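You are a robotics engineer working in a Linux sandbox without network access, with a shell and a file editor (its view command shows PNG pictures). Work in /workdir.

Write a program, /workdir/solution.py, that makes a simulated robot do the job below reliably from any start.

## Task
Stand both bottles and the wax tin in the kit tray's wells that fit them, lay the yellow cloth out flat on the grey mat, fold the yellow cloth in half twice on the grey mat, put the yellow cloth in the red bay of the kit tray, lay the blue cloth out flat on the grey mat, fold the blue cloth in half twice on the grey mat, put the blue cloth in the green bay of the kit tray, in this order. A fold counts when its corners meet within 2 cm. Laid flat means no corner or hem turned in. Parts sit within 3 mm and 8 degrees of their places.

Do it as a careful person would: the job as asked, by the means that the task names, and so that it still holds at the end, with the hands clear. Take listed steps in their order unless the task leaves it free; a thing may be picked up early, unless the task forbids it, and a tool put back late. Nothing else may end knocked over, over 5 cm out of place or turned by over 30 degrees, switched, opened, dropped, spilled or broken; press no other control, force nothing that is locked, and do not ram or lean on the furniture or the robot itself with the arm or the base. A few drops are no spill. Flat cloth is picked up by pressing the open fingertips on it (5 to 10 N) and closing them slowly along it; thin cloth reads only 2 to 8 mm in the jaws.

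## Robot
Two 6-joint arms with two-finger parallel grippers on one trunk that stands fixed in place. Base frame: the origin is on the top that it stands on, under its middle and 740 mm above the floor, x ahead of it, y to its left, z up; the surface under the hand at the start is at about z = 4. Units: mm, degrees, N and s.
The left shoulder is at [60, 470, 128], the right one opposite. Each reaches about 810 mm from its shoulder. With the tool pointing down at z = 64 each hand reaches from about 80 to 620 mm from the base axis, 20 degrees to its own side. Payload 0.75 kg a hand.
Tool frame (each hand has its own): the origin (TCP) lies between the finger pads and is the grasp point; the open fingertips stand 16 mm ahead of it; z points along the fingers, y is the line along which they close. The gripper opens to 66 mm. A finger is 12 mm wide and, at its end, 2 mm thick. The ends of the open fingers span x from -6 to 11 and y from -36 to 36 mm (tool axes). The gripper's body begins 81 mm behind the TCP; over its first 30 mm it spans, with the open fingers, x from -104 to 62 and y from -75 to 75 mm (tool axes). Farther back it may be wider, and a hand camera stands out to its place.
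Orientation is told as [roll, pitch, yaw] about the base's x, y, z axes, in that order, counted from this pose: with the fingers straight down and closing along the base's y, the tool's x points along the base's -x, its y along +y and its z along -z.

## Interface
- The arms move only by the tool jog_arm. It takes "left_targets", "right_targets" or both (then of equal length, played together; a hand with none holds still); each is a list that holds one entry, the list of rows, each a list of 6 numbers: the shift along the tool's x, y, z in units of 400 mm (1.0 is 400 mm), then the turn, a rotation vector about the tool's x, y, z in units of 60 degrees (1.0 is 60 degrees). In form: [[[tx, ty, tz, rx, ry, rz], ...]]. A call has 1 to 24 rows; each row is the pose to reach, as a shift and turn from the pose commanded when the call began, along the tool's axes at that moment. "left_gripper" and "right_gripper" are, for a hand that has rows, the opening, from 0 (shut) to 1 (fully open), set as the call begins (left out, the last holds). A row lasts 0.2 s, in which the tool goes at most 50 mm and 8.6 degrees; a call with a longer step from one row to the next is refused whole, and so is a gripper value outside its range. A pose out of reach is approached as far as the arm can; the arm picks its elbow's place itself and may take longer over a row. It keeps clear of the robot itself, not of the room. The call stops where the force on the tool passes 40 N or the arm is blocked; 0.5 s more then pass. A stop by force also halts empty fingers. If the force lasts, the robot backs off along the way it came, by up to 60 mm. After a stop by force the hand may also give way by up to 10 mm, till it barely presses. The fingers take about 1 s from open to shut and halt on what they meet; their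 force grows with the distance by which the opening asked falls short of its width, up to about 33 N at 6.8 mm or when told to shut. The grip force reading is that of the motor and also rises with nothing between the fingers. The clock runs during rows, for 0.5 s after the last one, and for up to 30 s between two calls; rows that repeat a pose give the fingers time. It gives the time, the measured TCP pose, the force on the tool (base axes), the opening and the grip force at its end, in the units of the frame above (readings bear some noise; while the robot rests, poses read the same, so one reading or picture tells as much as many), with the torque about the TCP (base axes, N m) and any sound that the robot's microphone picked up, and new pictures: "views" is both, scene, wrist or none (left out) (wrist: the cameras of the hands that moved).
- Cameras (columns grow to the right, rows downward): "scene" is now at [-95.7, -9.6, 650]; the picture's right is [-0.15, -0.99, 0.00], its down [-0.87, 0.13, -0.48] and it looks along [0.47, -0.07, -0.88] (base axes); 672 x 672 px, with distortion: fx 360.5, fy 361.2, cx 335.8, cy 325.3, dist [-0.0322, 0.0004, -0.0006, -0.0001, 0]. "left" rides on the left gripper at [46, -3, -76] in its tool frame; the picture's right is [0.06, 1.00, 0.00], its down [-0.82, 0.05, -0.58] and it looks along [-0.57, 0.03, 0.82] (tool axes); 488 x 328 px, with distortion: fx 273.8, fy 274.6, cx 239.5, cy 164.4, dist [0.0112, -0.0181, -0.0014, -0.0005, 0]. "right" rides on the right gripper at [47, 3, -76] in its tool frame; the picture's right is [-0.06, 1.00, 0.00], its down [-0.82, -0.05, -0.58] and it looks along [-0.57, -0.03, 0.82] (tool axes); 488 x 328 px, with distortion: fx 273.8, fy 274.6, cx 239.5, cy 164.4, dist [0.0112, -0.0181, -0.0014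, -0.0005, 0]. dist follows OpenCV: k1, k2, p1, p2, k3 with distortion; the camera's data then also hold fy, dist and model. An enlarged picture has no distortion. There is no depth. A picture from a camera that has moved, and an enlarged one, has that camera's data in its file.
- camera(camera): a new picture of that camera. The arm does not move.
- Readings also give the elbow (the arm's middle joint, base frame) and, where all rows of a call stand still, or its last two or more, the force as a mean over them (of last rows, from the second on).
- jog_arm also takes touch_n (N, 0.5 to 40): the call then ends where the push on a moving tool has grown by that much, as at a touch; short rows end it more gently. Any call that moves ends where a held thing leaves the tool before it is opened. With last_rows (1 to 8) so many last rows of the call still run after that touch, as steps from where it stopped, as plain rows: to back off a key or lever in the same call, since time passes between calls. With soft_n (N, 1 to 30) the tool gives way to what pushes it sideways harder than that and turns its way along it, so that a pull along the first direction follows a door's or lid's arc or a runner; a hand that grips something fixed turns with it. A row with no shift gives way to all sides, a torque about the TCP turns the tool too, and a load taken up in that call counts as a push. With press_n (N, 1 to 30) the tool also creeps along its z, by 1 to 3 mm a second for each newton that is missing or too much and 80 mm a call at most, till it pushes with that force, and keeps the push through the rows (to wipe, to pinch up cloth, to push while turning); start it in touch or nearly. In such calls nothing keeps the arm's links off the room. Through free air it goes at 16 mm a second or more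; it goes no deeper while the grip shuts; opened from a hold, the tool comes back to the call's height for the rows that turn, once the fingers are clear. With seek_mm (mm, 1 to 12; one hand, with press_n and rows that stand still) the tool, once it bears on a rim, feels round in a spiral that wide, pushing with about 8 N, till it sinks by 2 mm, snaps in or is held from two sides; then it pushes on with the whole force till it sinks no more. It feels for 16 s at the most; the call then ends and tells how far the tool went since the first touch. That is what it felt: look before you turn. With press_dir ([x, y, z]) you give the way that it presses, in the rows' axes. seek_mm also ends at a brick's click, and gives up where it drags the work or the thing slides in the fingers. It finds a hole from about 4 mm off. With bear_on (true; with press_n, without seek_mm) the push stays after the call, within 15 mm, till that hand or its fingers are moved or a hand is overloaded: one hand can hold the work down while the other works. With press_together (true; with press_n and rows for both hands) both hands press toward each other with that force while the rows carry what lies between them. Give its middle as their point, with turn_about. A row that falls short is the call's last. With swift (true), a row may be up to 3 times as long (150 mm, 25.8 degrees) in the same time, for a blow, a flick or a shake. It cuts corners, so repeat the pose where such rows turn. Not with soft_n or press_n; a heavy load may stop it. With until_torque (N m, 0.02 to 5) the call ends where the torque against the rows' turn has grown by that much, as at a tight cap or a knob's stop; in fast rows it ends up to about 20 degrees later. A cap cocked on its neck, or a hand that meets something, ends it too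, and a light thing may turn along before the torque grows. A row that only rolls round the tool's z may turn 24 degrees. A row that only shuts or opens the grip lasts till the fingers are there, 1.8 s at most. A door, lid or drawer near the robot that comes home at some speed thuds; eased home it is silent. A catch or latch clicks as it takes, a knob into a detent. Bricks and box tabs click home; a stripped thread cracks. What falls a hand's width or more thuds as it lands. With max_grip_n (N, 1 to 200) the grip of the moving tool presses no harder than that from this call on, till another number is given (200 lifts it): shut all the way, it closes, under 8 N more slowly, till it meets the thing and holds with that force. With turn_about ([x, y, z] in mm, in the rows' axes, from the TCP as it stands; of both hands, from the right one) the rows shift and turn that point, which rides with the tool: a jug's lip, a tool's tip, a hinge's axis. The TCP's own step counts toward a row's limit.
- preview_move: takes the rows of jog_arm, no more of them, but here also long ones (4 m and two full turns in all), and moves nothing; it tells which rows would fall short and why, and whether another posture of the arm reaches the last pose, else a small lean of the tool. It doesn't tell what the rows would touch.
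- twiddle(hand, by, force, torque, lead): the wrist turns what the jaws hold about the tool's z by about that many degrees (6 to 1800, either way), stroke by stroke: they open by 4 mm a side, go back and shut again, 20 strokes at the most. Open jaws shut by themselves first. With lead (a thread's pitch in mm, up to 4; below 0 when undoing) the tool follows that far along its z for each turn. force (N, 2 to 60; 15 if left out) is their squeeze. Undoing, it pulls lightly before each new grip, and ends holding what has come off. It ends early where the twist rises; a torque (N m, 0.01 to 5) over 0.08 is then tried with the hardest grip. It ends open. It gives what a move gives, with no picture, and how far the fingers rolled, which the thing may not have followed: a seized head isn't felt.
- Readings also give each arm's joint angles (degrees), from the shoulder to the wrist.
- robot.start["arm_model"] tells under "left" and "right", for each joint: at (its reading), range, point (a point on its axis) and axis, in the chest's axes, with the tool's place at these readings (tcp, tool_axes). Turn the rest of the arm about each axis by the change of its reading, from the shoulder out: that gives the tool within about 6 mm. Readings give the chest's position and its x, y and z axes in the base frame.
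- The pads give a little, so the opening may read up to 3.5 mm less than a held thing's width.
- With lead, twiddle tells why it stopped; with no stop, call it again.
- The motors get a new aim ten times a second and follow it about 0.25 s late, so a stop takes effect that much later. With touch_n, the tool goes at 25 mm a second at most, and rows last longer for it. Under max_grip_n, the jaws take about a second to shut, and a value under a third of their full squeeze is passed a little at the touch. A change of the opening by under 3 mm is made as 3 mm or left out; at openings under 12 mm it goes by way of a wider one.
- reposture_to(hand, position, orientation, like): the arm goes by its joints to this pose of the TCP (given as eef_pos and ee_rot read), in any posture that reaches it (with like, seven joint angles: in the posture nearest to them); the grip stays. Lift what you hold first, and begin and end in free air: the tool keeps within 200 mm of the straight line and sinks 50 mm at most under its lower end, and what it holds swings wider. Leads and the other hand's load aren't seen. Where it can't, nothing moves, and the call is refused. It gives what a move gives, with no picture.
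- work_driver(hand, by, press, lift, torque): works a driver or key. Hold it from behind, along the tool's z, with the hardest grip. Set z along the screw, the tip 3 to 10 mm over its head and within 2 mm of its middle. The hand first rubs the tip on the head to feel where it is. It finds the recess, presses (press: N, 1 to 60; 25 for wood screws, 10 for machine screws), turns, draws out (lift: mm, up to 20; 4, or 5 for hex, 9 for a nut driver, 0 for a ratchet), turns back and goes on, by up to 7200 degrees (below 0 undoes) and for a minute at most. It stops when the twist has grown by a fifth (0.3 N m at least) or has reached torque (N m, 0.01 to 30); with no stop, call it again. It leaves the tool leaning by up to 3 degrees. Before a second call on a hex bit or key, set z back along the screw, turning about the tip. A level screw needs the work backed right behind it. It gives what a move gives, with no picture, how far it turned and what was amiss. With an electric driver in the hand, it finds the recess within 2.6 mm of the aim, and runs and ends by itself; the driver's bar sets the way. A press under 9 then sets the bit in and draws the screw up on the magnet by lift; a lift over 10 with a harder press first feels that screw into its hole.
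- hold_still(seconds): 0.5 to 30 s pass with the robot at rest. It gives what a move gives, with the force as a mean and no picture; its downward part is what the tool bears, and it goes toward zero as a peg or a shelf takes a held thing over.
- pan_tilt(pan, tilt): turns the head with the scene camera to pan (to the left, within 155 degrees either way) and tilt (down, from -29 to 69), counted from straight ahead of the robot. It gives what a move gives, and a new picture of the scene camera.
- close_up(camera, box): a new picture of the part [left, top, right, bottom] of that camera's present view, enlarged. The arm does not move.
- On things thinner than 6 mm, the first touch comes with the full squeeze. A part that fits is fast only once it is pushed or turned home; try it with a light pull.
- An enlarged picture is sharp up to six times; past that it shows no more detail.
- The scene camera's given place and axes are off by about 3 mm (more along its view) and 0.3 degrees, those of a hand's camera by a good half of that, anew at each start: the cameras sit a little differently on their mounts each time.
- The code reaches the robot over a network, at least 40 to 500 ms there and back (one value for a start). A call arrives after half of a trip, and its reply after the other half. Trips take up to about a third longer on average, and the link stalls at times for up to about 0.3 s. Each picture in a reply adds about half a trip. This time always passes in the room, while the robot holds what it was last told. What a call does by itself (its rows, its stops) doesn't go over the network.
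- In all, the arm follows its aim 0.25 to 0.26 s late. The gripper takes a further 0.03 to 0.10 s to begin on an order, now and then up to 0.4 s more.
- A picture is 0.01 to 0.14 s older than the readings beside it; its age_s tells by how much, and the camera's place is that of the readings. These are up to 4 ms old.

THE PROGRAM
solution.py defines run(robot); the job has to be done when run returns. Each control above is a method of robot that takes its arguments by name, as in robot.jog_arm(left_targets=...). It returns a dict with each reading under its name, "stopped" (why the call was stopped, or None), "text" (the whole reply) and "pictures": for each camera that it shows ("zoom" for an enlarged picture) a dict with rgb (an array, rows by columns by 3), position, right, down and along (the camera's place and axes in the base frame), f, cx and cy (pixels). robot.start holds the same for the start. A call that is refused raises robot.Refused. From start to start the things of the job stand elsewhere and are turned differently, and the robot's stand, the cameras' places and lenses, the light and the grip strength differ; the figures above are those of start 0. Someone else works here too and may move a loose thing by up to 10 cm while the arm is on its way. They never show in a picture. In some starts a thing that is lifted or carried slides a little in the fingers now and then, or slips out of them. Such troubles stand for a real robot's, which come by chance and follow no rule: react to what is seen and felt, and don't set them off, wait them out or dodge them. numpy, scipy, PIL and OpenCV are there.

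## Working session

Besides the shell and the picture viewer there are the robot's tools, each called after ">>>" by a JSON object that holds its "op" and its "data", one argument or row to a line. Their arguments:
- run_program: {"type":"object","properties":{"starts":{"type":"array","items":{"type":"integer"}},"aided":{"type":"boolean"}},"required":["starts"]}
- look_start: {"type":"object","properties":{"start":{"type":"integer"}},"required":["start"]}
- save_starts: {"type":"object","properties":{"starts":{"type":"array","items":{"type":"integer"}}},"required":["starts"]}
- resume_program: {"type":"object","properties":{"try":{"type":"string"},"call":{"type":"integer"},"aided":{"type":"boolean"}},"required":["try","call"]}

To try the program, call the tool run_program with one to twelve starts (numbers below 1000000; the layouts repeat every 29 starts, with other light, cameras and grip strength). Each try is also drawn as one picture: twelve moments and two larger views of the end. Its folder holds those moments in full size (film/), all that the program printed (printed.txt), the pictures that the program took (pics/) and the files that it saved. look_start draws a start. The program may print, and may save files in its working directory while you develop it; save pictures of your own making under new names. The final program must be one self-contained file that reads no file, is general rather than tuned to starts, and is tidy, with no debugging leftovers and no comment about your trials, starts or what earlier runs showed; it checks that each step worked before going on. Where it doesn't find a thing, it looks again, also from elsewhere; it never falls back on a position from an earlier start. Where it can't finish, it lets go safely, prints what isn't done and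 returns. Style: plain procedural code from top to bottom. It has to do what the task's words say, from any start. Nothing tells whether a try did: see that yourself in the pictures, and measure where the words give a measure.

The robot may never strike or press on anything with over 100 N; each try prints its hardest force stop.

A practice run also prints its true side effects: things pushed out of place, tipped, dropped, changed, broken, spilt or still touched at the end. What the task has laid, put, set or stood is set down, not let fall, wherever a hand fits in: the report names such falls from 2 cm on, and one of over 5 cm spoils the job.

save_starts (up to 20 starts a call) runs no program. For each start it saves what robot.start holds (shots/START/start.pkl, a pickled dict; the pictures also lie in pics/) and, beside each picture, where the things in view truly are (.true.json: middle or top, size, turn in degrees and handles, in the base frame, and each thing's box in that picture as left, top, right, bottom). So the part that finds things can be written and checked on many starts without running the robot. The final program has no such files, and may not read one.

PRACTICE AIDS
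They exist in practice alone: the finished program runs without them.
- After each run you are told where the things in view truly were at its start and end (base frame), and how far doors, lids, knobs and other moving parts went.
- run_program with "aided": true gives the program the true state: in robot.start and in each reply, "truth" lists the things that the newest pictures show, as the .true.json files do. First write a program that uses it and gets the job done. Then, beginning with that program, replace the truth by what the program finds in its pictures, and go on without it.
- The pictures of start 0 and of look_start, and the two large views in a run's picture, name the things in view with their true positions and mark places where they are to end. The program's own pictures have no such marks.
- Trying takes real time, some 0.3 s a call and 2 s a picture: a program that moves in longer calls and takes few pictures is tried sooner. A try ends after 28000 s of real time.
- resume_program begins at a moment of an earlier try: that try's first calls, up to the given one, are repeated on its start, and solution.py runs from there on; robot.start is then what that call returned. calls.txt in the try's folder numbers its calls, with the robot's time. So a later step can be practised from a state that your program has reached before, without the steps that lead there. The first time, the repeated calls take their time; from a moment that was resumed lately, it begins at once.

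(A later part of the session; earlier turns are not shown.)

```bash
cd /workdir; cat src/p4_cloth.py src/p5_hold.py
```

```text
# ---------------------------------------------------------------- seeing cloth

CLOTH_SIZE = {"yellow": 253.0, "blue": 253.0}


def region_mask(camera, corners):
    """The pixels that show the inside of a polygon."""
    border = np.vstack([np.linspace(a, b, 12) for a, b in zip(corners, np.roll(corners, -1, 0))])
    mask = np.zeros(camera["rgb"].shape[:2], np.uint8)
    return cv2.fillPoly(mask, [project(camera, border).round().astype(np.int32)], 1) > 0


def free_table():
    """The table to the left of the tray."""
    near, far = placed([[-TRAY_SIZE[0] / 2, TRAY_SIZE[1] / 2 + 4], [TRAY_SIZE[0] / 2, TRAY_SIZE[1] / 2 + 4]], state["tray"])
    return np.insert([[10, near[1]], near, far, [745, far[1]], [745, 560], [10, 560]], 2, 0, 1)


def cloth_mask(camera, colour, region):
    _, hue, saturation, value = balanced(camera)
    if colour == "yellow":
        mask = (hue > 34) & (hue < 85) & (saturation > 0.24) & (value > 0.15)
    else:
        mask = (hue > 195) & (hue < 240) & (saturation > 0.22) & (value > 0.12)
    return biggest(opened(mask & region_mask(camera, region), 3))


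def cloth_shape(camera, colour, z, region):
    """The cloth's outline at height z (anticlockwise, a point each mm), its area and its tips; None if unseen."""
    mask = cloth_mask(camera, colour, region)
    if mask.sum() < 300:
        return None
    contour = max(cv2.findContours(mask.astype(np.uint8), cv2.RETR_EXTERNAL, cv2.CHAIN_APPROX_NONE)[0], key=len)
    ring = on_plane(camera, gaussian_filter1d(contour[:, 0].astype(float), 1.2, axis=0, mode="wrap"), z)[:, :2]
    area = cv2.contourArea(ring.astype(np.float32), True)
    ring = ring[::1 if area > 0 else -1]
    ring = np.vstack([ring, ring[:1]])
    walked = np.r_[0, np.cumsum(np.linalg.norm(np.diff(ring, axis=0), axis=1))]
    outline = np.stack([np.interp(np.arange(walked[-1]), walked, ring[:, k]) for k in (0, 1)], 1)
    light = cv2.GaussianBlur(camera["rgb"].astype(np.float32).mean(2), (0, 0), 1.5)
    shape = {"outline": outline, "area": abs(area), "middle": on_plane(camera, np.argwhere(mask)[::7, ::-1], z).mean(0)[:2]}
    shape["tips"] = find_tips(outline, lambda points: sample(light, project(camera, np.insert(points, 2, z, -1))))
    return shape


def fit_line(points):
    """A point on the best line through the points, its way from the first to the last, and the scatter."""
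    middle = points.mean(0)
    _, spread, axes = np.linalg.svd(points - middle, full_matrices=False)
    return middle, axes[0] * np.sign(axes[0] @ (points[-1] - points[0])), spread[1] / np.sqrt(len(points))


def cross(a, b):
    return a[..., 0] * b[..., 1] - a[..., 1] * b[..., 0]


def crossing(first, second):
    return first[0] + first[1] * cross(second[0] - first[0], second[1]) / (cross(first[1], second[1]) + 1e-9)


def find_tips(outline, light_at):
    """The pointed places of an outline. Each is rated by how much it looks like a corner of one flat layer."""
    ahead, behind = np.roll(outline, -16, 0) - outline, np.roll(outline, 16, 0) - outline
    angles = np.degrees(np.arctan2(cross(ahead, behind), (ahead * behind).sum(1))) % 360
    tips = []
    for index in np.flatnonzero((angles == minimum_filter1d(angles, 25, mode="wrap")) & (angles < 140)):
        sides = [fit_line(outline.take(index + way * np.arange(5, 28), 0, mode="wrap")) for way in (1, -1)]
        place, angle = outline[index], (heading(sides[1][1]) - heading(sides[0][1])) % 360
        blunt = distance(crossing(*sides), place)
        spokes = toward(heading(sides[0][1]) + angle * np.linspace(0.18, 0.82, 9)).T
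        light = light_at(place + np.arange(9, 34, 2)[:, None, None] * spokes)
        uneven = np.std(light) / np.mean(light)
        flaws = [(angle - 90) / 16, max(blunt - 1.2, 0) / 1.6, (sides[0][2] + sides[1][2]) / 1.2, uneven / 0.05]
        tips.append({"place": place, "index": index, "angle": angle, "sides": [side[1] for side in sides], "flaws": flaws,
                     "inward": toward(heading(sides[0][1]) + angle / 2), "clean": 1 / (1 + np.sum(np.square(flaws)) / 2)})
    return tips


def quadrilateral(outline):
    """The corners (near left, near right, far right, far left) where the outline's four main sides cross."""
    corners = cv2.boxPoints(cv2.minAreaRect(outline.astype(np.float32))).astype(float)
    corners = corners[np.argsort([(heading(corner - corners.mean(0)) - 90) % 360 for corner in corners])]
    for band in (30, 12, 5):
        lines = []
        for a, b in zip(corners, np.roll(corners, -1, 0)):
            along, off = (outline - a) @ unit(b - a) / distance(a, b), cross(unit(b - a), outline - a)
            near = np.flatnonzero((np.abs(along - 0.5) < 0.38) & (np.abs(off) < band))
            lines.append(fit_line(outline[near[np.argsort(along[near])]]) if len(near) > 20 else (a, unit(b - a)))
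        corners = np.array([crossing(lines[k - 1], lines[k]) for k in range(4)])
    return corners


def squared_up(shape):
    """Add to a shape its quadrilateral, the sides' lengths, and how far the outline strays from corners and sides."""
    corners, outline = quadrilateral(shape["outline"]), shape["outline"]
    ends = list(zip(corners, np.roll(corners, -1, 0)))
    off = np.min([cross(unit(b - a), outline - a) for a, b in ends], 0)
    from_corners = np.linalg.norm(outline[:, None] - corners, axis=2)
    return dict(shape, corners=corners, sides=np.array([distance(a, b) for a, b in ends]), missing=from_corners.min(0),
                ragged=np.abs(off[from_corners.min(1) > 25]).max(initial=0))


def see_cloth(colour, lift=1.5):
    """The shape of a cloth that lies on the table, from an enlarged picture."""
    park(*HANDS)
    for _ in range(3):
        rough = cloth_shape(scene_picture(), colour, MAT_TOP, free_table())
        if rough:
            camera = scene_zoom(np.insert(rough["outline"], 2, MAT_TOP, 1))
            shape = cloth_shape(camera, colour, surface(rough["middle"]) + lift, free_table())
            if shape and shape["area"] > 0.1 * CLOTH_SIZE[colour] ** 2:
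                report(colour, squared_up(shape))
                return squared_up(shape)
    raise GiveUp(f"the {colour} cloth was not found")


# ---------------------------------------------------------------- holding cloth

HAND_BOXES = np.array([[[-20, -36, -45], [15, 36, 16]], [[-35, -62, -81], [30, 62, -45]], [[25, -24, -81], [66, 24, -58]],
                       [[-45, -75, -135], [68, 75, -81]], [[-122, -28, -150], [-45, 28, -81]],
                       [[-50, -50, -240], [50, 50, -135]]], float)
HAND_POINTS = np.vstack([np.stack(np.meshgrid(*np.linspace(*box, 4).T), -1).reshape(-1, 3) for box in HAND_BOXES])
OPTION = {}


def clearance(poses):
    """Room between the two grippers."""
    room = []
    for a, b in ((poses["left"], poses["right"]), (poses["right"], poses["left"])):
        points = ((HAND_POINTS @ axes_of(a).T + a[:3] - b[:3]) @ axes_of(b))[:, None]
        outside = np.maximum(np.maximum(HAND_BOXES[:, 0] - points, points - HAND_BOXES[:, 1]), 0)
        room.append(np.linalg.norm(outside, axis=2).min())
    return min(room)


def surface(place):
    """Height of the top under a place: the mat or the table."""
    mat = state["mat"]
    local = turn_z(-mat[2])[:2, :2] @ (np.asarray(place)[:2] - mat[:2])
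    return MAT_TOP if np.abs(local).max() < MAT_SIZE / 2 else 0.0


def tip_pose(point, yaw, lean=(0.0, 0.0)):
    """The pose whose fingertips are at point."""
    p = pose(point, point[2], yaw, lean)
    return shifted(p, -TIP * axes_of(p)[:, 2])


def tip_of(p):
    return p[:3] + TIP * axes_of(p)[:, 2]


def holding_pose(hand, point, yaw, tilt=(0.0, 0.0), least=(0.0, 0.0)):
    """Fingertips at point and leaning by least and by what the reach leaves of tilt, or away from the shoulder."""
    out = outward(hand, point)
    ways = [(lean, share) for lean in range(0, 76, 3) for share in (1, 0.85, 0.7, 0.5, 0.25, 0)[:6 if np.any(tilt) else 1]]
    for lean, share in sorted(ways, key=lambda way: way[0] - 30 * way[1]):
        p = tip_pose(point, np.clip(yaw, out - 150, out + 150), lean * toward(out) + share * np.array(tilt) + least)
        if reachable(hand, p, 14) and (HAND_POINTS[64:] @ axes_of(p)[2]).min() + p[2] > 14:
            return p
    raise Setback("out of reach")


def holding_poses(points, yaws, tilts=None, least=0):
    """Poses for both hands, leaning apart by least, or as far as they need."""
    middle = np.mean(list(points.values()), 0)
    for apart in range(least, 45, 4):
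        poses = {hand: holding_pose(hand, point, yaws[hand], tilts[hand] if tilts else (0, 0), apart * unit((middle - point)[:2]))
                 for hand, point in points.items()}
        if clearance(poses) > 16:
            return poses
    raise Setback("no room for both hands")


def pinch_pose(hand, place, yaw, least=0):
    """Both fingertips level on the top at place, or None if that is out of reach."""
    out = outward(hand, place)
    yaw = out + wrap(yaw - out)
    way = toward(yaw) * np.sign(toward(yaw) @ toward(out))
    for lean in range(least, 41, 4):
        slant = np.sin(np.radians(lean))
        p = tip_pose(np.r_[place[:2] + 12 * slant * way, surface(place) + 6 * slant], yaw, lean * way)
        if reachable(hand, p, 14) and reachable(hand, shifted(p, [0, 0, 70]), 4):
            return p
    return None


def press(hands, rows, gaps=None, force=5, **options):
    stay(hands, rows, gaps, press_n=force, **options)


def descend(poses, heights, **options):
    """Come down over the poses by way of these heights, making up for the joints' lag on each leg."""
    for height in heights:
        for hand in poses:
            resync(hand)
        move({hand: shifted(p, [0, 0, height]) for hand, p in poses.items()}, pace=max(8, height * 1.5), **(options if height == heights[-1] else {}))


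def jaw_line(p, inward):
    """The level direction along which the jaws close, counted the way that inward points."""
    line = unit(axes_of(p)[:2, 1])
    return line * np.sign(line @ inward)


def holds(hands):
    return all(gap(hand) > 0.55 for hand in hands)


def touch_down(poses, heights, force):
    """Come down on the poses until the fingertips press with that force. An arm is the stiffer the nearer its hand is."""
    descend(poses, heights)
    for hand in poses:
        resync(hand)
    move({hand: shifted(p, [0, 0, -distance(p, state["arm"][hand]["shoulder"]) ** 2 / 55000]) for hand, p in poses.items()}, pace=7)
    for rows in (3, 2):
        press(poses, rows, force=force)


def braced(hand, p):
    """The pose from which a hand yields to p as it presses: it slips and tips away from its shoulder."""
    back = -0.45 * (distance(p, state["arm"][hand]["shoulder"]) / 520) ** 5 * toward(outward(hand, p))
    return shifted(p, np.r_[3.5 * back, 0, 0, back])


def wait_for_jaws(hands):
    """Wait until the closing fingers have come to rest."""
    for _ in range(5):
        before = [gap(hand) for hand in hands]
        stay(hands, 1, dict.fromkeys(hands, 0))
        if np.abs(np.subtract(before, [gap(hand) for hand in hands])).max() < 0.35:
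            return


def pinch(poses, widths, inwards, force=7, sweep=1.0, bites=(0, 4, 10), least=0.55, most=FULL_GAP):
    """Press the open fingertips on the cloth; the inner one pins it while the outer one sweeps its edge up.

    A hand whose jaws end wider than most, or narrower than least, tries the next of the bites. Returns each hand's bite.
    """
    inwards = {hand: jaw_line(p, inwards[hand]) for hand, p in poses.items()}
    deeper, tilts, empty = dict.fromkeys(poses, 0), dict.fromkeys(poses, 1.2 * sweep), list(poses)
    travel(raised(poses, 70), widths)
    for again, more in enumerate(bites):
        more = min(more, FULL_GAP - max(widths.values()))
        wider = {hand: widths[hand] + more for hand in empty}
        if again:
            rise(empty, 14)
            stay(empty, 2, wider)
        touch_down({hand: shifted(braced(hand, poses[hand]), np.r_[sweep * more / 2 * inwards[hand], 0, 0, tilts[hand] * inwards[hand]])
                    for hand in empty}, (32, 14), force)
        before = {hand: where(hand) for hand in empty}
        follow({hand: [shifted(before[hand], np.r_[sweep * (wider[hand] / 2 + 3) * inwards[hand], -2] * share) for share in (0.7, 1, 1)]
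                for hand in empty}, dict.fromkeys(empty, 0), press_n=force)
        wait_for_jaws(empty)
        print("   PINCH", more, [(hand[0], gap(hand), round((where(hand) - before[hand])[:2] @ inwards[hand]), "at %.1f z %.1f tilt %.1f" % ((before[hand] - poses[hand])[:2] @ inwards[hand], tip_of(before[hand])[2], np.degrees(axes_of(before[hand])[2, 1] * np.sign(axes_of(before[hand])[:2, 1] @ inwards[hand])))) for hand in empty])
        deeper.update(dict.fromkeys(empty, more))
        empty = [hand for hand in empty if not least <= gap(hand) <= most]
        if not empty:
            return deeper
        for hand in (hand for hand in empty if gap(hand) < least):
            tilts[hand] += (1.2 if again else 2) * (1 if holds([hand]) else np.sign((where(hand) - before[hand])[:2] @ inwards[hand]))
    raise Setback("the cloth was not caught")


def carry(*steps, **options):
    """Move the hands that hold cloth through steps, each of which holds a pose for each hand."""
    stopped = move({hand: [step[hand] for step in steps] for hand in steps[0]}, **options)
    if stopped or not all(gap(hand) > 0.15 for hand in steps[0]):
        raise Setback(stopped or "the cloth slipped out")


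def raised(poses, by):
    return {hand: shifted(p, [0, 0, by]) for hand, p in poses.items()}


def rise(hands, by=80, gaps=None):
    move({hand: shifted(state["aim"][hand], [0, 0, by]) for hand in hands}, pace=20, gaps=gaps)


def let_go():
    """Lower what the hands still hold, open them and draw them up."""
    for hand in HANDS:
        resync(hand)
    for hand in HANDS:
        point, p = tip_of(where(hand)), where(hand)
        if holds([hand]) and gap(hand) < 14 and point[2] > 45:
            move({hand: shifted(p, [0, 0, 40 - point[2]])}, pace=25)
    stay(HANDS, 3, dict.fromkeys(HANDS, 30))
    move({hand: at_height(state["aim"][hand], max(state["aim"][hand][2], 140)) for hand in HANDS}, pace=25)


def glide(poses, by):
    """Shift the hands from the poses at a steady height. A soft joint that turns back lets the hand sag at first."""
    for share, sag in ((1 / 3, 5.5), (2 / 3, 2), (1, 0)):
        for hand in poses:
            resync(hand)
        move({hand: shifted(p, np.r_[share * by[hand], sag * np.clip(0.2 - unit(by[hand]) @ toward(outward(hand, p)), 0, 1)])
              for hand, p in poses.items()}, pace=8)


def set_down(poses, inwards, stroke, width=13):
    """Bring the held edges down to their poses, open the jaws to width and slide them off outwards."""
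    descend(poses, (8, 0))
    stay(poses, 2, dict.fromkeys(poses, width))
    glide(poses, {hand: -(stroke + 8) * jaw_line(p, inwards[hand]) for hand, p in poses.items()})
    rise(poses, 30)
    rise(poses, 50, dict.fromkeys(poses, 44))


def flat_pinch(hand, place, line):
    """The handiest pose with both fingertips on the top at place and the jaws along line."""
    ways = [p for p in (pinch_pose(hand, place, heading(line) + turn) for turn in (90, -90)) if p is not None]
    if not ways:
        raise Setback("out of reach")
    return min(ways, key=lambda p: abs(p[3] - outward(hand, place)))


def iron(tip, hand, start):
    """Stroke a corner flat from so far inside it, just over the cloth, while the other hand holds the cloth down."""
    other, inward = HANDS[hand == "left"], tip["inward"]
    stroking, holding = flat_pinch(hand, tip["place"] + start * inward, inward), flat_pinch(other, tip["place"] + 280 * inward, inward)
    if travel(raised({hand: stroking, other: holding}, 45), dict.fromkeys(HANDS, 0)):
        raise Setback("the way was blocked")
    touch_down({other: holding}, (20,), 3)
    press([other], 3, force=12, bear_on=True)
    stroking = raised({hand: stroking}, OPTION["iron"])
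    descend(stroking, (20, 7, 0))
    z = where(hand)[2] - stroking[hand][2]
    glide(stroking, {hand: -(start - 3) * inward})
    print("   STROKE", round(z, 1), round(where(hand)[2] - stroking[hand][2], 1), round((tip_of(where(hand))[:2] - tip["place"]) @ inward))
    press([hand], 4, force=3)
    resync(other)
    rise(HANDS, 70)


def slide(shape, by):
    """Press a closed fingertip of each hand on the flat cloth and draw it along."""
    ahead = shape["corners"].mean(0) + [85 * by[0] / np.abs(by).sum(), 0]
    places = {hand: ahead + [0, 100 * SIDE[hand]] for hand in HANDS}
    poses = {hand: flat_pinch(hand, places[hand], [0, 1]) for hand in HANDS}
    travel(raised(poses, 60), dict.fromkeys(poses, 0))
    touch_down(poses, (20,), 3)
    move({hand: shifted(state["aim"][hand], by + 4 * unit(by)) for hand in poses}, pace=8, press_n=3)
    rise(poses, 60)


def pull_taut():
    """Draw the hands apart until the cloth between them is taut. Returns how far apart the fingertips then are."""
    for hand in ("left", "right", "left"):
        before = where(hand)
        apart = axes_of(state["aim"][hand]).T @ [0, SIDE[hand], 0]
        stay([hand], 14, press_n=2, press_dir=apart.round(4).tolist())
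        if distance(before, where(hand)) < 25:
            break
    return distance(*[tip_of(where(hand)) for hand in HANDS])
```

```bash
cd /workdir; cat src/p6_spread.py src/p7_fold.py
```

```text
# ---------------------------------------------------------------- spreading a cloth

def bite_of(tip):
    """How far inside and outside a tip the two fingers come down."""
    return tip.get("bite") or (34.0, 9.0)


def corner_pinches(hand, tip):
    """The ways in which a hand can pinch a tip of the cloth, as (cost, pose), best first."""
    bite = bite_of(tip)
    place = tip["place"] + tip["inward"] * (bite[0] - bite[1]) / 2
    ways = []
    for skew in (0, 25, -25, 50, -50):
        for yaw in heading(tip["inward"]) + skew + np.array([90, -90]):
            for least in (0, 8, 16, 24):
                p = pinch_pose(hand, place, yaw, least)
                if p is not None and off_tray(place + np.outer([-1, 1], toward(yaw + 90)) * sum(bite) / 2).min() > 14:
                    ways.append((abs(skew) / 25 + np.linalg.norm(p[4:]) / 30 + abs(p[3] - outward(hand, place)) / 200, p))
    return sorted(ways, key=lambda way: way[0])


def landing_yaw(hand, p, inward, turn, way):
    """The yaw that lays a corner, pinched at p, with its other face up, once the cloth is turned and faces way along x."""
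    facing_way = turn + wrap(heading([way, 0]) - heading(jaw_line(p, inward)) - turn)
    return p[3] + facing_way + 45 * way * SIDE[hand]


def pair_pinch(tips, middle):
    """The cost, the poses at which the hands pinch their tips together, and the yaws at which they lay them; or None."""
    across = tips["left"]["place"] - tips["right"]["place"]
    turn, way = wrap(90 - heading(across)), np.sign(cross(middle - tips["right"]["place"], across))
    ways = {hand: [] for hand in HANDS}
    for hand in HANDS:
        for cost, p in corner_pinches(hand, tips[hand]):
            yaw = landing_yaw(hand, p, tips[hand]["inward"], turn, way)
            twist = abs(yaw - outward(hand, state["mat"][:2] + [0, 110 * SIDE[hand]]))
            if twist < 135:
                ways[hand].append((cost + twist / 400, p, yaw))
    for left, right in sorted(((a, b) for a in ways["left"] for b in ways["right"]), key=lambda pair: pair[0][0] ** 2 + pair[1][0] ** 2)[:300]:
        poses = {"left": left[1], "right": right[1]}
        closed = {hand: shifted(p, 18 * jaw_line(p, tips[hand]["inward"])) for hand, p in poses.items()}
        if clearance(closed) > 10 and clearance(poses) > 10:
            return {"cost": left[0] + right[0], "tips": tips, "turn": turn, "way": way,
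                    "poses": poses, "yaws": {"left": left[2], "right": right[2]}}
    return None


def pair_merit(a, b, size, round_trip):
    """How likely two tips are neighbouring corners: clean ones, with one straight hem between them."""
    walk = abs(wrap(a["index"] - b["index"], round_trip))
    return (np.hypot(a["clean"], 0.2) * np.hypot(b["clean"], 0.2) * (distance(a["place"], b["place"]) / walk) ** 3
            * np.interp(walk / size, [0.5, 0.95, 1.04, 1.12], [0.2, 1, 1, 0.03]))


def stretched(plan, middle, z, span, share=1.0):
    """The hands' poses with the cloth between them, when they have made that share of the turn which lines it up."""
    half = span / 2 * toward(90 - (1 - share) * plan["turn"])
    return holding_poses({hand: np.r_[middle + SIDE[hand] * half, z] for hand in HANDS},
                         {hand: p[3] + share * (plan["yaws"][hand] - p[3]) for hand, p in plan["poses"].items()})


def lifting_steps(plan, size):
    """The steps from a pinch of two tips to where the cloth hangs free over the mat."""
    ends = [tip["place"] + bite_of(tip)[0] * jaw_line(plan["poses"][hand], tip["inward"]) for hand, tip in plan["tips"].items()]
    between, over = np.mean(ends, 0), np.array([np.clip(state["mat"][0], 300, 360), state["mat"][1]])
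    return [stretched(plan, between + share * (over - between), z, distance(*ends) - 12, share)
            for share, z in ((0, 90), (0.25, 190), (0.5, size + 10), (0.75, size + 30), (1, size + 30))]


def best_pair(shape, tips, size):
    """The best way to take two tips together, with its merit; or None."""
    pairs = [(pair_merit(a, b, size, len(shape["outline"])), a, b) for a in tips for b in tips
             if a["place"][1] - b["place"][1] > -0.25 * distance(a["place"], b["place"]) and distance(a["place"], b["place"]) > 100]
    best = None
    for merit, a, b in sorted(pairs, key=lambda pair: -pair[0])[:10]:
        if best and best["merit"] > merit:
            break
        plan = pair_pinch({"left": a, "right": b}, shape["middle"])
        if plan and (not best or merit / (1 + plan["cost"] / 4) > best["merit"]):
            try:
                best = dict(plan, merit=merit / (1 + plan["cost"] / 4), lift=lifting_steps(plan, size))
            except Setback:
                continue
    return best


def corner_tips(shape):
    """The corners of a shape's quadrilateral as tips."""
    corners, tips = shape["corners"], []
    for k, corner in enumerate(corners):
        sides = [unit(corners[k - 3] - corner), unit(corners[k - 1] - corner)]
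        tips.append({"place": corner, "sides": sides, "inward": unit(sum(sides)), "clean": 1 / (1 + (shape["missing"][k] / 20) ** 2),
                     "index": np.linalg.norm(shape["outline"] - corner, axis=1).argmin()})
    return tips


def trail(hand, p, inward, stroke, size):
    """Lift the cloth that a hand has pinched at p so that it falls open, and draw it out across the mat. Returns where the hand let go."""
    mat = state["mat"]
    tail, head = (np.array([215, -110]), np.array([370, 190])) if hand == "left" else (np.array([220, 170]), mat[:2] + [70, -120])
    yaw = outward(hand, head) + wrap(p[3] + heading(head - tail) - heading(jaw_line(p, inward)) - outward(hand, head))
    yaw = np.clip(yaw, outward(hand, head) - 130, outward(hand, head) + 130)
    long = 1.36 * size
    carry({hand: shifted(p, [0, 0, 60])}, {hand: holding_pose(hand, [*(0.8 * p[:2] + 0.2 * tail), long], (p[3] + yaw) / 2)},
          {hand: holding_pose(hand, [*tail, long + 20], yaw)}, pace=30, rest=3)
    tilt = 25 * unit(tail - head)
    carry(*[{hand: holding_pose(hand, [*(tail + share * (head - tail)), z], yaw, share * tilt)}
            for share, z in ((0.2, long - 70), (0.75, 70), (1, 30))], pace=25)
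    set_down({hand: holding_pose(hand, [*head, surface(head) + 8], yaw, tilt)}, {hand: unit(tail - head)}, stroke)
    return head + 20 * unit(head - tail)


def best_single(tips):
    """The hand, the tip and the pose for taking one of the tips."""
    options = [(tip["clean"] / (1 + cost / 4), hand, tip, p) for tip in tips for hand in HANDS for cost, p in corner_pinches(hand, tip)[:1]]
    if not options:
        raise GiveUp("the cloth is out of reach")
    return max(options, key=lambda option: option[0])[1:]


def draw_out(shape, size):
    """Trail the cloth by its best tip."""
    hand, tip, p = best_single(shape["tips"])
    pinch({hand: p}, {hand: sum(bite_of(tip))}, {hand: tip["inward"]})
    return [(trail(hand, p, tip["inward"], bite_of(tip)[0], size), tip["clean"])]


def shake_out(tips, size):
    """Trail a doubled cloth by a pleat of its top layer, so that the layers part."""
    hand, tip, p = best_single([dict(tip, bite=(72.0, -28.0)) for tip in tips])
    pinch({hand: p}, {hand: sum(bite_of(tip))}, {hand: tip["inward"]}, 4, 0)
    trail(hand, p, tip["inward"], 20, size)
    return []


def pinch_pair(plan):
    return pinch(plan["poses"], {hand: sum(bite_of(plan["tips"][hand])) for hand in HANDS}, {hand: plan["tips"][hand]["inward"] for hand in HANDS})


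def lay_middle():
    """The place on the mat at which both hands reach a flat cloth best."""
    mat = state["mat"]
    return mat[:2] + np.clip([370, -25] - mat[:2], -12, 12)


def stretch_and_lay(plan, size):
    """Lift the cloth by two tips, stretch it between the hands and draw it down on the mat, over the mat's edge."""
    pinch_pair(plan)
    carry(*plan["lift"], pace=30)
    taut = pull_taut() - 4
    span, middle, way = min(taut, size - 20), lay_middle(), plan["way"]
    inset = np.clip((size - span) / 2, 15, 30)
    start = np.array([max(state["mat"][0] - way * (MAT_SIZE / 2 + 55), 135 if span > 170 else 220), middle[1]])
    end = middle + [way * (size / 2 - inset - 10), 0]
    print("   SPAN", round(taut), "way", way, [gap(hand) for hand in HANDS])
    carry(stretched(plan, start - [way * 15, 0], size + 30, span), pace=25, rest=3)
    places = {hand: end + [0, SIDE[hand] * span / 2] for hand in HANDS}
    inwards = {hand: unit([-way, -SIDE[hand]]) for hand in HANDS}
    downs = holding_poses({hand: np.r_[places[hand], MAT_TOP + 8] for hand in HANDS}, plan["yaws"],
                          {hand: 25 * inwards[hand] for hand in HANDS})
    carry(*[stretched(plan, start + [way * far, 0], size - drop, span) for far, drop in ((0, 10), (50, 45), (110, 95))],
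          stretched(plan, end - [way * 70, 0], 65, span), raised(downs, 16), pace=20)
    set_down(downs, inwards, 1.4 * inset)
    return [(places[hand] - 25 * inwards[hand], plan["tips"][hand]["clean"] * (1 if size - 80 < taut < size - 20 else 0.4)) for hand in HANDS]


def on_mat(points, margin=0.0):
    mat = state["mat"]
    return np.abs((np.asarray(points) - mat[:2]) @ turn_z(mat[2])[:2, :2]).max() < MAT_SIZE / 2 - margin


def nearly_flat(shape, size):
    return np.abs(shape["sides"] / size - 1).max() < 0.08 and shape["area"] > 0.88 * size ** 2


def lies_flat(shape, size):
    """An upturned near corner seems to fall shorter than a far one, as the camera sees it aslant."""
    return np.abs(shape["sides"] / size - 1).max() < 0.04 and shape["ragged"] < 11 and np.all(shape["missing"] < [14, 17, 10, 10])


def spread(colour, doubled=False):
    """Lay a cloth out flat on the mat. Returns its shape."""
    size, known, ironed, slid, best, stalled = CLOTH_SIZE[colour], [], 0, 0, 0.0, 0
    for turn in range(30):
        shape = see_cloth(colour)
        stalled = stalled + 1 if shape["area"] < min(0.68 * size ** 2, best + 0.05 * size ** 2) else 0
        best = max(best, shape["area"])
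        try:
            if nearly_flat(shape, size) and abs(heading(shape["corners"][0] - shape["corners"][1]) - 90) < 14 and slid < 3:
                middle = shape["corners"].mean(0)
                rough = [k for k, corner in enumerate(shape["corners"]) if ironed < 2 and shape["missing"][k] > (10 if ironed else 7)
                         or not ironed and any(distance(corner, place) < 45 for place, _ in known)]
                if not on_mat(shape["corners"], 2) or distance(middle, lay_middle()) > 32:
                    slid += 1
                    slide(shape, (lay_middle() + state["mat"][:2]) / 2 - middle)
                    continue
                if rough:
                    ironed += 1
                    for k in rough:
                        iron(corner_tips(shape)[k], "left" if k in (0, 3) else "right", np.clip(2 * shape["missing"][k] + 22, 48, 85))
                    continue
                if lies_flat(shape, size):
                    return shape
            ironed = slid = 0
            if stalled > 1 or doubled and turn == 0 and best < 0.6 * size ** 2:
                known, best, stalled = shake_out(shape["tips"] if turn else corner_tips(shape)[1:2], size), 0.0, 0
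                continue
            for tip in shape["tips"]:
                tip["clean"] = max([tip["clean"]] + [0.6 * clean for place, clean in known if distance(place, tip["place"]) < 30])
            pair = best_pair(shape, shape["tips"], size)
            print("   PAIR", pair and ([t["place"].round().tolist() for t in pair["tips"].values()], round(pair["merit"], 3)))
            known = stretch_and_lay(pair, size) if pair and pair["merit"] > (0.04 if turn else 0.1) else draw_out(shape, size)
        except (Setback, state["robot"].Refused) as trouble:
            print("   SETBACK", trouble)
            let_go()
            known = []
    raise GiveUp(f"the {colour} cloth would not lie flat")


# ---------------------------------------------------------------- folding and stowing a cloth

def span_along(shape, place, way):
    """How far the cloth reaches from place along way, backward and forward."""
    offset = shape["outline"] - place
    along = offset[np.abs(cross(way, offset)) < 6] @ way
    if not len(along):
        raise Setback("the cloth is not where it was")
    return np.array([np.median(along[along < along.min() + 10]), np.median(along[along > along.max() - 10])])


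def edge_at(shape, place, inward):
    """Where the line through place along inward enters the cloth."""
    return place + inward * span_along(shape, place, inward)[0]


def fold_flat(shape):
    """Lift the flat cloth by its middle line, so that its halves hang together, and draw it down with the fold away from the robot."""
    near_left, near_right, far_right, far_left = shape["corners"]
    back = unit(near_left + near_right - far_left - far_right)
    middles = {"left": (near_left + far_left) / 2, "right": (near_right + far_right) / 2}
    inwards = {hand: unit(middles[other] - middles[hand]) for hand, other in zip(HANDS, HANDS[::-1])}
    places = {hand: edge_at(shape, middles[hand], inwards[hand]) + 14 * inwards[hand] for hand in HANDS}
    grips = {hand: pinch_pose(hand, places[hand], heading(-inwards[hand])) for hand in HANDS}
    if any(p is None for p in grips.values()):
        raise Setback("out of reach")
    pinch(grips, dict.fromkeys(HANDS, OPTION["pleat"]), dict.fromkeys(HANDS, back), 10, 0, (0,))
    middle, half, turn = np.mean(list(places.values()), 0), distance(*places.values()) / 2, wrap(180 - heading(back))

    def held(centre, z, share=1.0, tilt=0.0):
        return holding_poses({hand: np.r_[centre + SIDE[hand] * half * toward(90 - (1 - share) * turn), MAT_TOP + z] for hand in HANDS},
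                             {hand: p[3] + share * turn for hand, p in grips.items()}, dict.fromkeys(HANDS, np.array([-tilt, 0])))

    back, hang = np.array([-1, 0]), 125 - OPTION["pleat"] / 2
    end = np.array([max(state["mat"][0] - 148, 215) + hang, max(state["mat"][1] - 20, -70)])
    start = end + (hang + 70) * back
    carry(held(middle, 70, 0), pace=15)
    for hand in HANDS:
        resync(hand)
    carry(held(middle, hang + 45, 0), held(start + 8 * back, hang + 45), pace=15, rest=2)
    for hand in HANDS:
        resync(hand)
    downs = held(end, 9, 1, 25)
    carry(held(start, hang + 16), held(end + (hang + 8) * back, hang - 16), held(end + 0.64 * hang * back, 0.6 * hang, 1, 8),
          held(end + 32 * back, 34, 1, 18), raised(downs, 12), pace=15)
    set_down(downs, dict.fromkeys(HANDS, back), 20)


def scoop(edge, inward, tilt, least, most, depth):
    """Take all layers of an edge with the right hand. Returns the hand's pose, and the place of the cloth that it pins."""
    p = flat_pinch("right", edge + inward * (depth - 8) / 2, inward)
    deeper = pinch({"right": shifted(p, np.r_[0, 0, 0, 0, (tilt - 1.2) * inward])}, {"right": depth + 8}, {"right": inward}, 10, 1, (0, 6, 12), least, most)["right"]
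    return p, edge + (depth + deeper) * inward


def hold_down(place):
    """Press the left hand's closed fingers on the cloth, leaning clear of the right hand."""
    p = tip_pose(np.r_[place, MAT_TOP + 3], 45, 36 * toward(-105))
    if travel({"left": shifted(p, [0, 70, 70])}, {"left": 0}):
        raise Setback("the way was blocked")
    touch_down({"left": p}, (40, 16), 3)
    press(["left"], 3, force=9, bear_on=True)
    print("   HOLDDOWN", p[4:].round(), (tip_of(where("left")) - tip_of(p)).round(1))


def fold_again(shape):
    """Lay the left end of the folded cloth on its right end, hold the fold down and stroke the top hem flat."""
    near_left, near_right, far_right, far_left = shape["corners"]
    start, end = near_left + OPTION["from"] * unit(far_left - near_left), near_right + OPTION["from"] * unit(far_right - near_right)
    way, across = unit(end - start), unit(far_right - near_right)
    start, end = edge_at(shape, start, way), edge_at(shape, end, -way)
    p, held = scoop(start, way, OPTION["tilt"], 1.85, 7, 34)
    depth = distance(start, held)
    goal = end - (depth - OPTION["over"]) * way

    def leaning(place, z, share=1.0):
        return {"right": holding_pose("right", np.r_[place, MAT_TOP + z], p[3], -28 * share * way, (1 - share) * p[4:])}

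    down = leaning(goal, 11)
    corner = end - OPTION["from"] * across
    carry(*[leaning(held + (1 - np.cos(np.pi * share)) / 2 * (goal - held), 6 + 0.44 * distance(held, goal) * np.sin(np.pi * share),
                    np.clip(2 * share - 0.5, 0, 1)) for share in (0.12, 0.25, 0.37, 0.5, 0.63, 0.75)], raised(down, 22), pace=15)
    descend(down, (8, 0))
    watch("down", down)
    hold_down((start + end) / 2 + 20 * way + (98 - OPTION["from"]) * across)
    stay(down, 3, {"right": 20})
    glide(down, {"right": (depth + 6) * way})
    watch("off", down)
    for first, last in OPTION["lanes"]:
        first, last = corner + first * across - 50 * way, corner + last * across - 4 * way
        stroke = leaning(first, OPTION["height"])
        rise(down, 32)
        move({"right": shifted(stroke["right"], [0, 0, 32])}, gaps={"right": 0})
        descend(stroke, (8, 0))
        z = where("right")[2] - stroke["right"][2]
        glide(stroke, {"right": last - first})
        print("   STROKE", round(z, 1), round(where("right")[2] - stroke["right"][2], 1), (tip_of(where("right"))[:2] - last).round())
        press(["right"], 4, force=3)
        rise(down, 14)
        watch("lane", down)
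    resync("left")
    rise(HANDS, 70)


def stow(shape, felt):
    """Lift the folded cloth by its last fold and draw it into its bay over the far rim, which sweeps its layers straight."""
    near_left, near_right, far_right, far_left = shape["corners"]
    way, across = unit(near_right + far_right - near_left - far_left), unit(far_left + far_right - near_left - near_right)
    aside = OPTION["aside"]
    line = shape["corners"].mean(0) - aside * across
    fold, tail = edge_at(shape, line, way), edge_at(shape, line, -way)
    p, held = scoop(fold, way, 5, 1.85, 5, OPTION["bite"])
    hang, ahead = distance(held, tail), toward(state["tray"][2])
    drop, turn = np.hypot(hang, 62 - aside), wrap(heading(ahead) - heading(way))
    middle = placed(np.add(BAYS[felt], [0, -aside]), state["tray"])
    rim, end = middle + (BAY_SIZE[0] / 2 + 4) * ahead, middle + (distance(fold, tail) / 2 + 2 - hang) * ahead

    def hanging(place, z, share=1.0, tilt=25):
        return {"right": holding_pose("right", np.r_[place, z], p[3] + share * turn, tilt * toward(heading(way) + share * turn))}

    carry(*[hanging(tail - (hang + 3) * toward(angle)[0] * way, MAT_TOP + 4 + hang * toward(angle)[1], 0, angle / 3.6) for angle in (18, 40, 60)],
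          hanging(tail - 25 * way, drop + 40, 0), pace=12)
    resync("right")
    carry(hanging((tail + rim) / 2, drop + 42, 0.5), hanging(rim + 32 * ahead, drop + 42), pace=18)
    resync("right")
    carry(hanging(rim + 26 * ahead, drop + 14), pace=12, rest=1)
    note("hang", state["colour"])
    down = hanging(end, TRAY_FLOOR + 12)
    carry(hanging(rim - 12 * ahead, drop + 4), hanging(rim - 0.55 * hang * ahead, 0.7 * drop), hanging(end + 24 * ahead, 40), raised(down, 14), pace=12)
    set_down(down, {"right": ahead}, distance(fold, held) - 12, 24)


def see_stowed(colour, felt):
    """The shape of a cloth in or over its bay, or None."""
    park(*HANDS)
    locate_tray()
    bay = np.r_[placed(BAYS[felt], state["tray"]), state["tray"][2]]
    region = square_of(bay, np.array(BAY_SIZE) + 50, TRAY_TOP)
    shape = cloth_shape(scene_zoom(region), colour, TRAY_FLOOR + 6, region)
    return shape and squared_up(shape)


def take_back(shape, size):
    """Take a cloth out of its bay by a pleat, and trail it across the mat."""
    line = toward(state["tray"][2] + 90)
    p = shifted(flat_pinch("right", shape["middle"], line), [0, 0, TRAY_FLOOR + 4])
    pinch({"right": p}, {"right": 44}, {"right": line}, 4, 0)
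    trail("right", p, line, 20, size)
```

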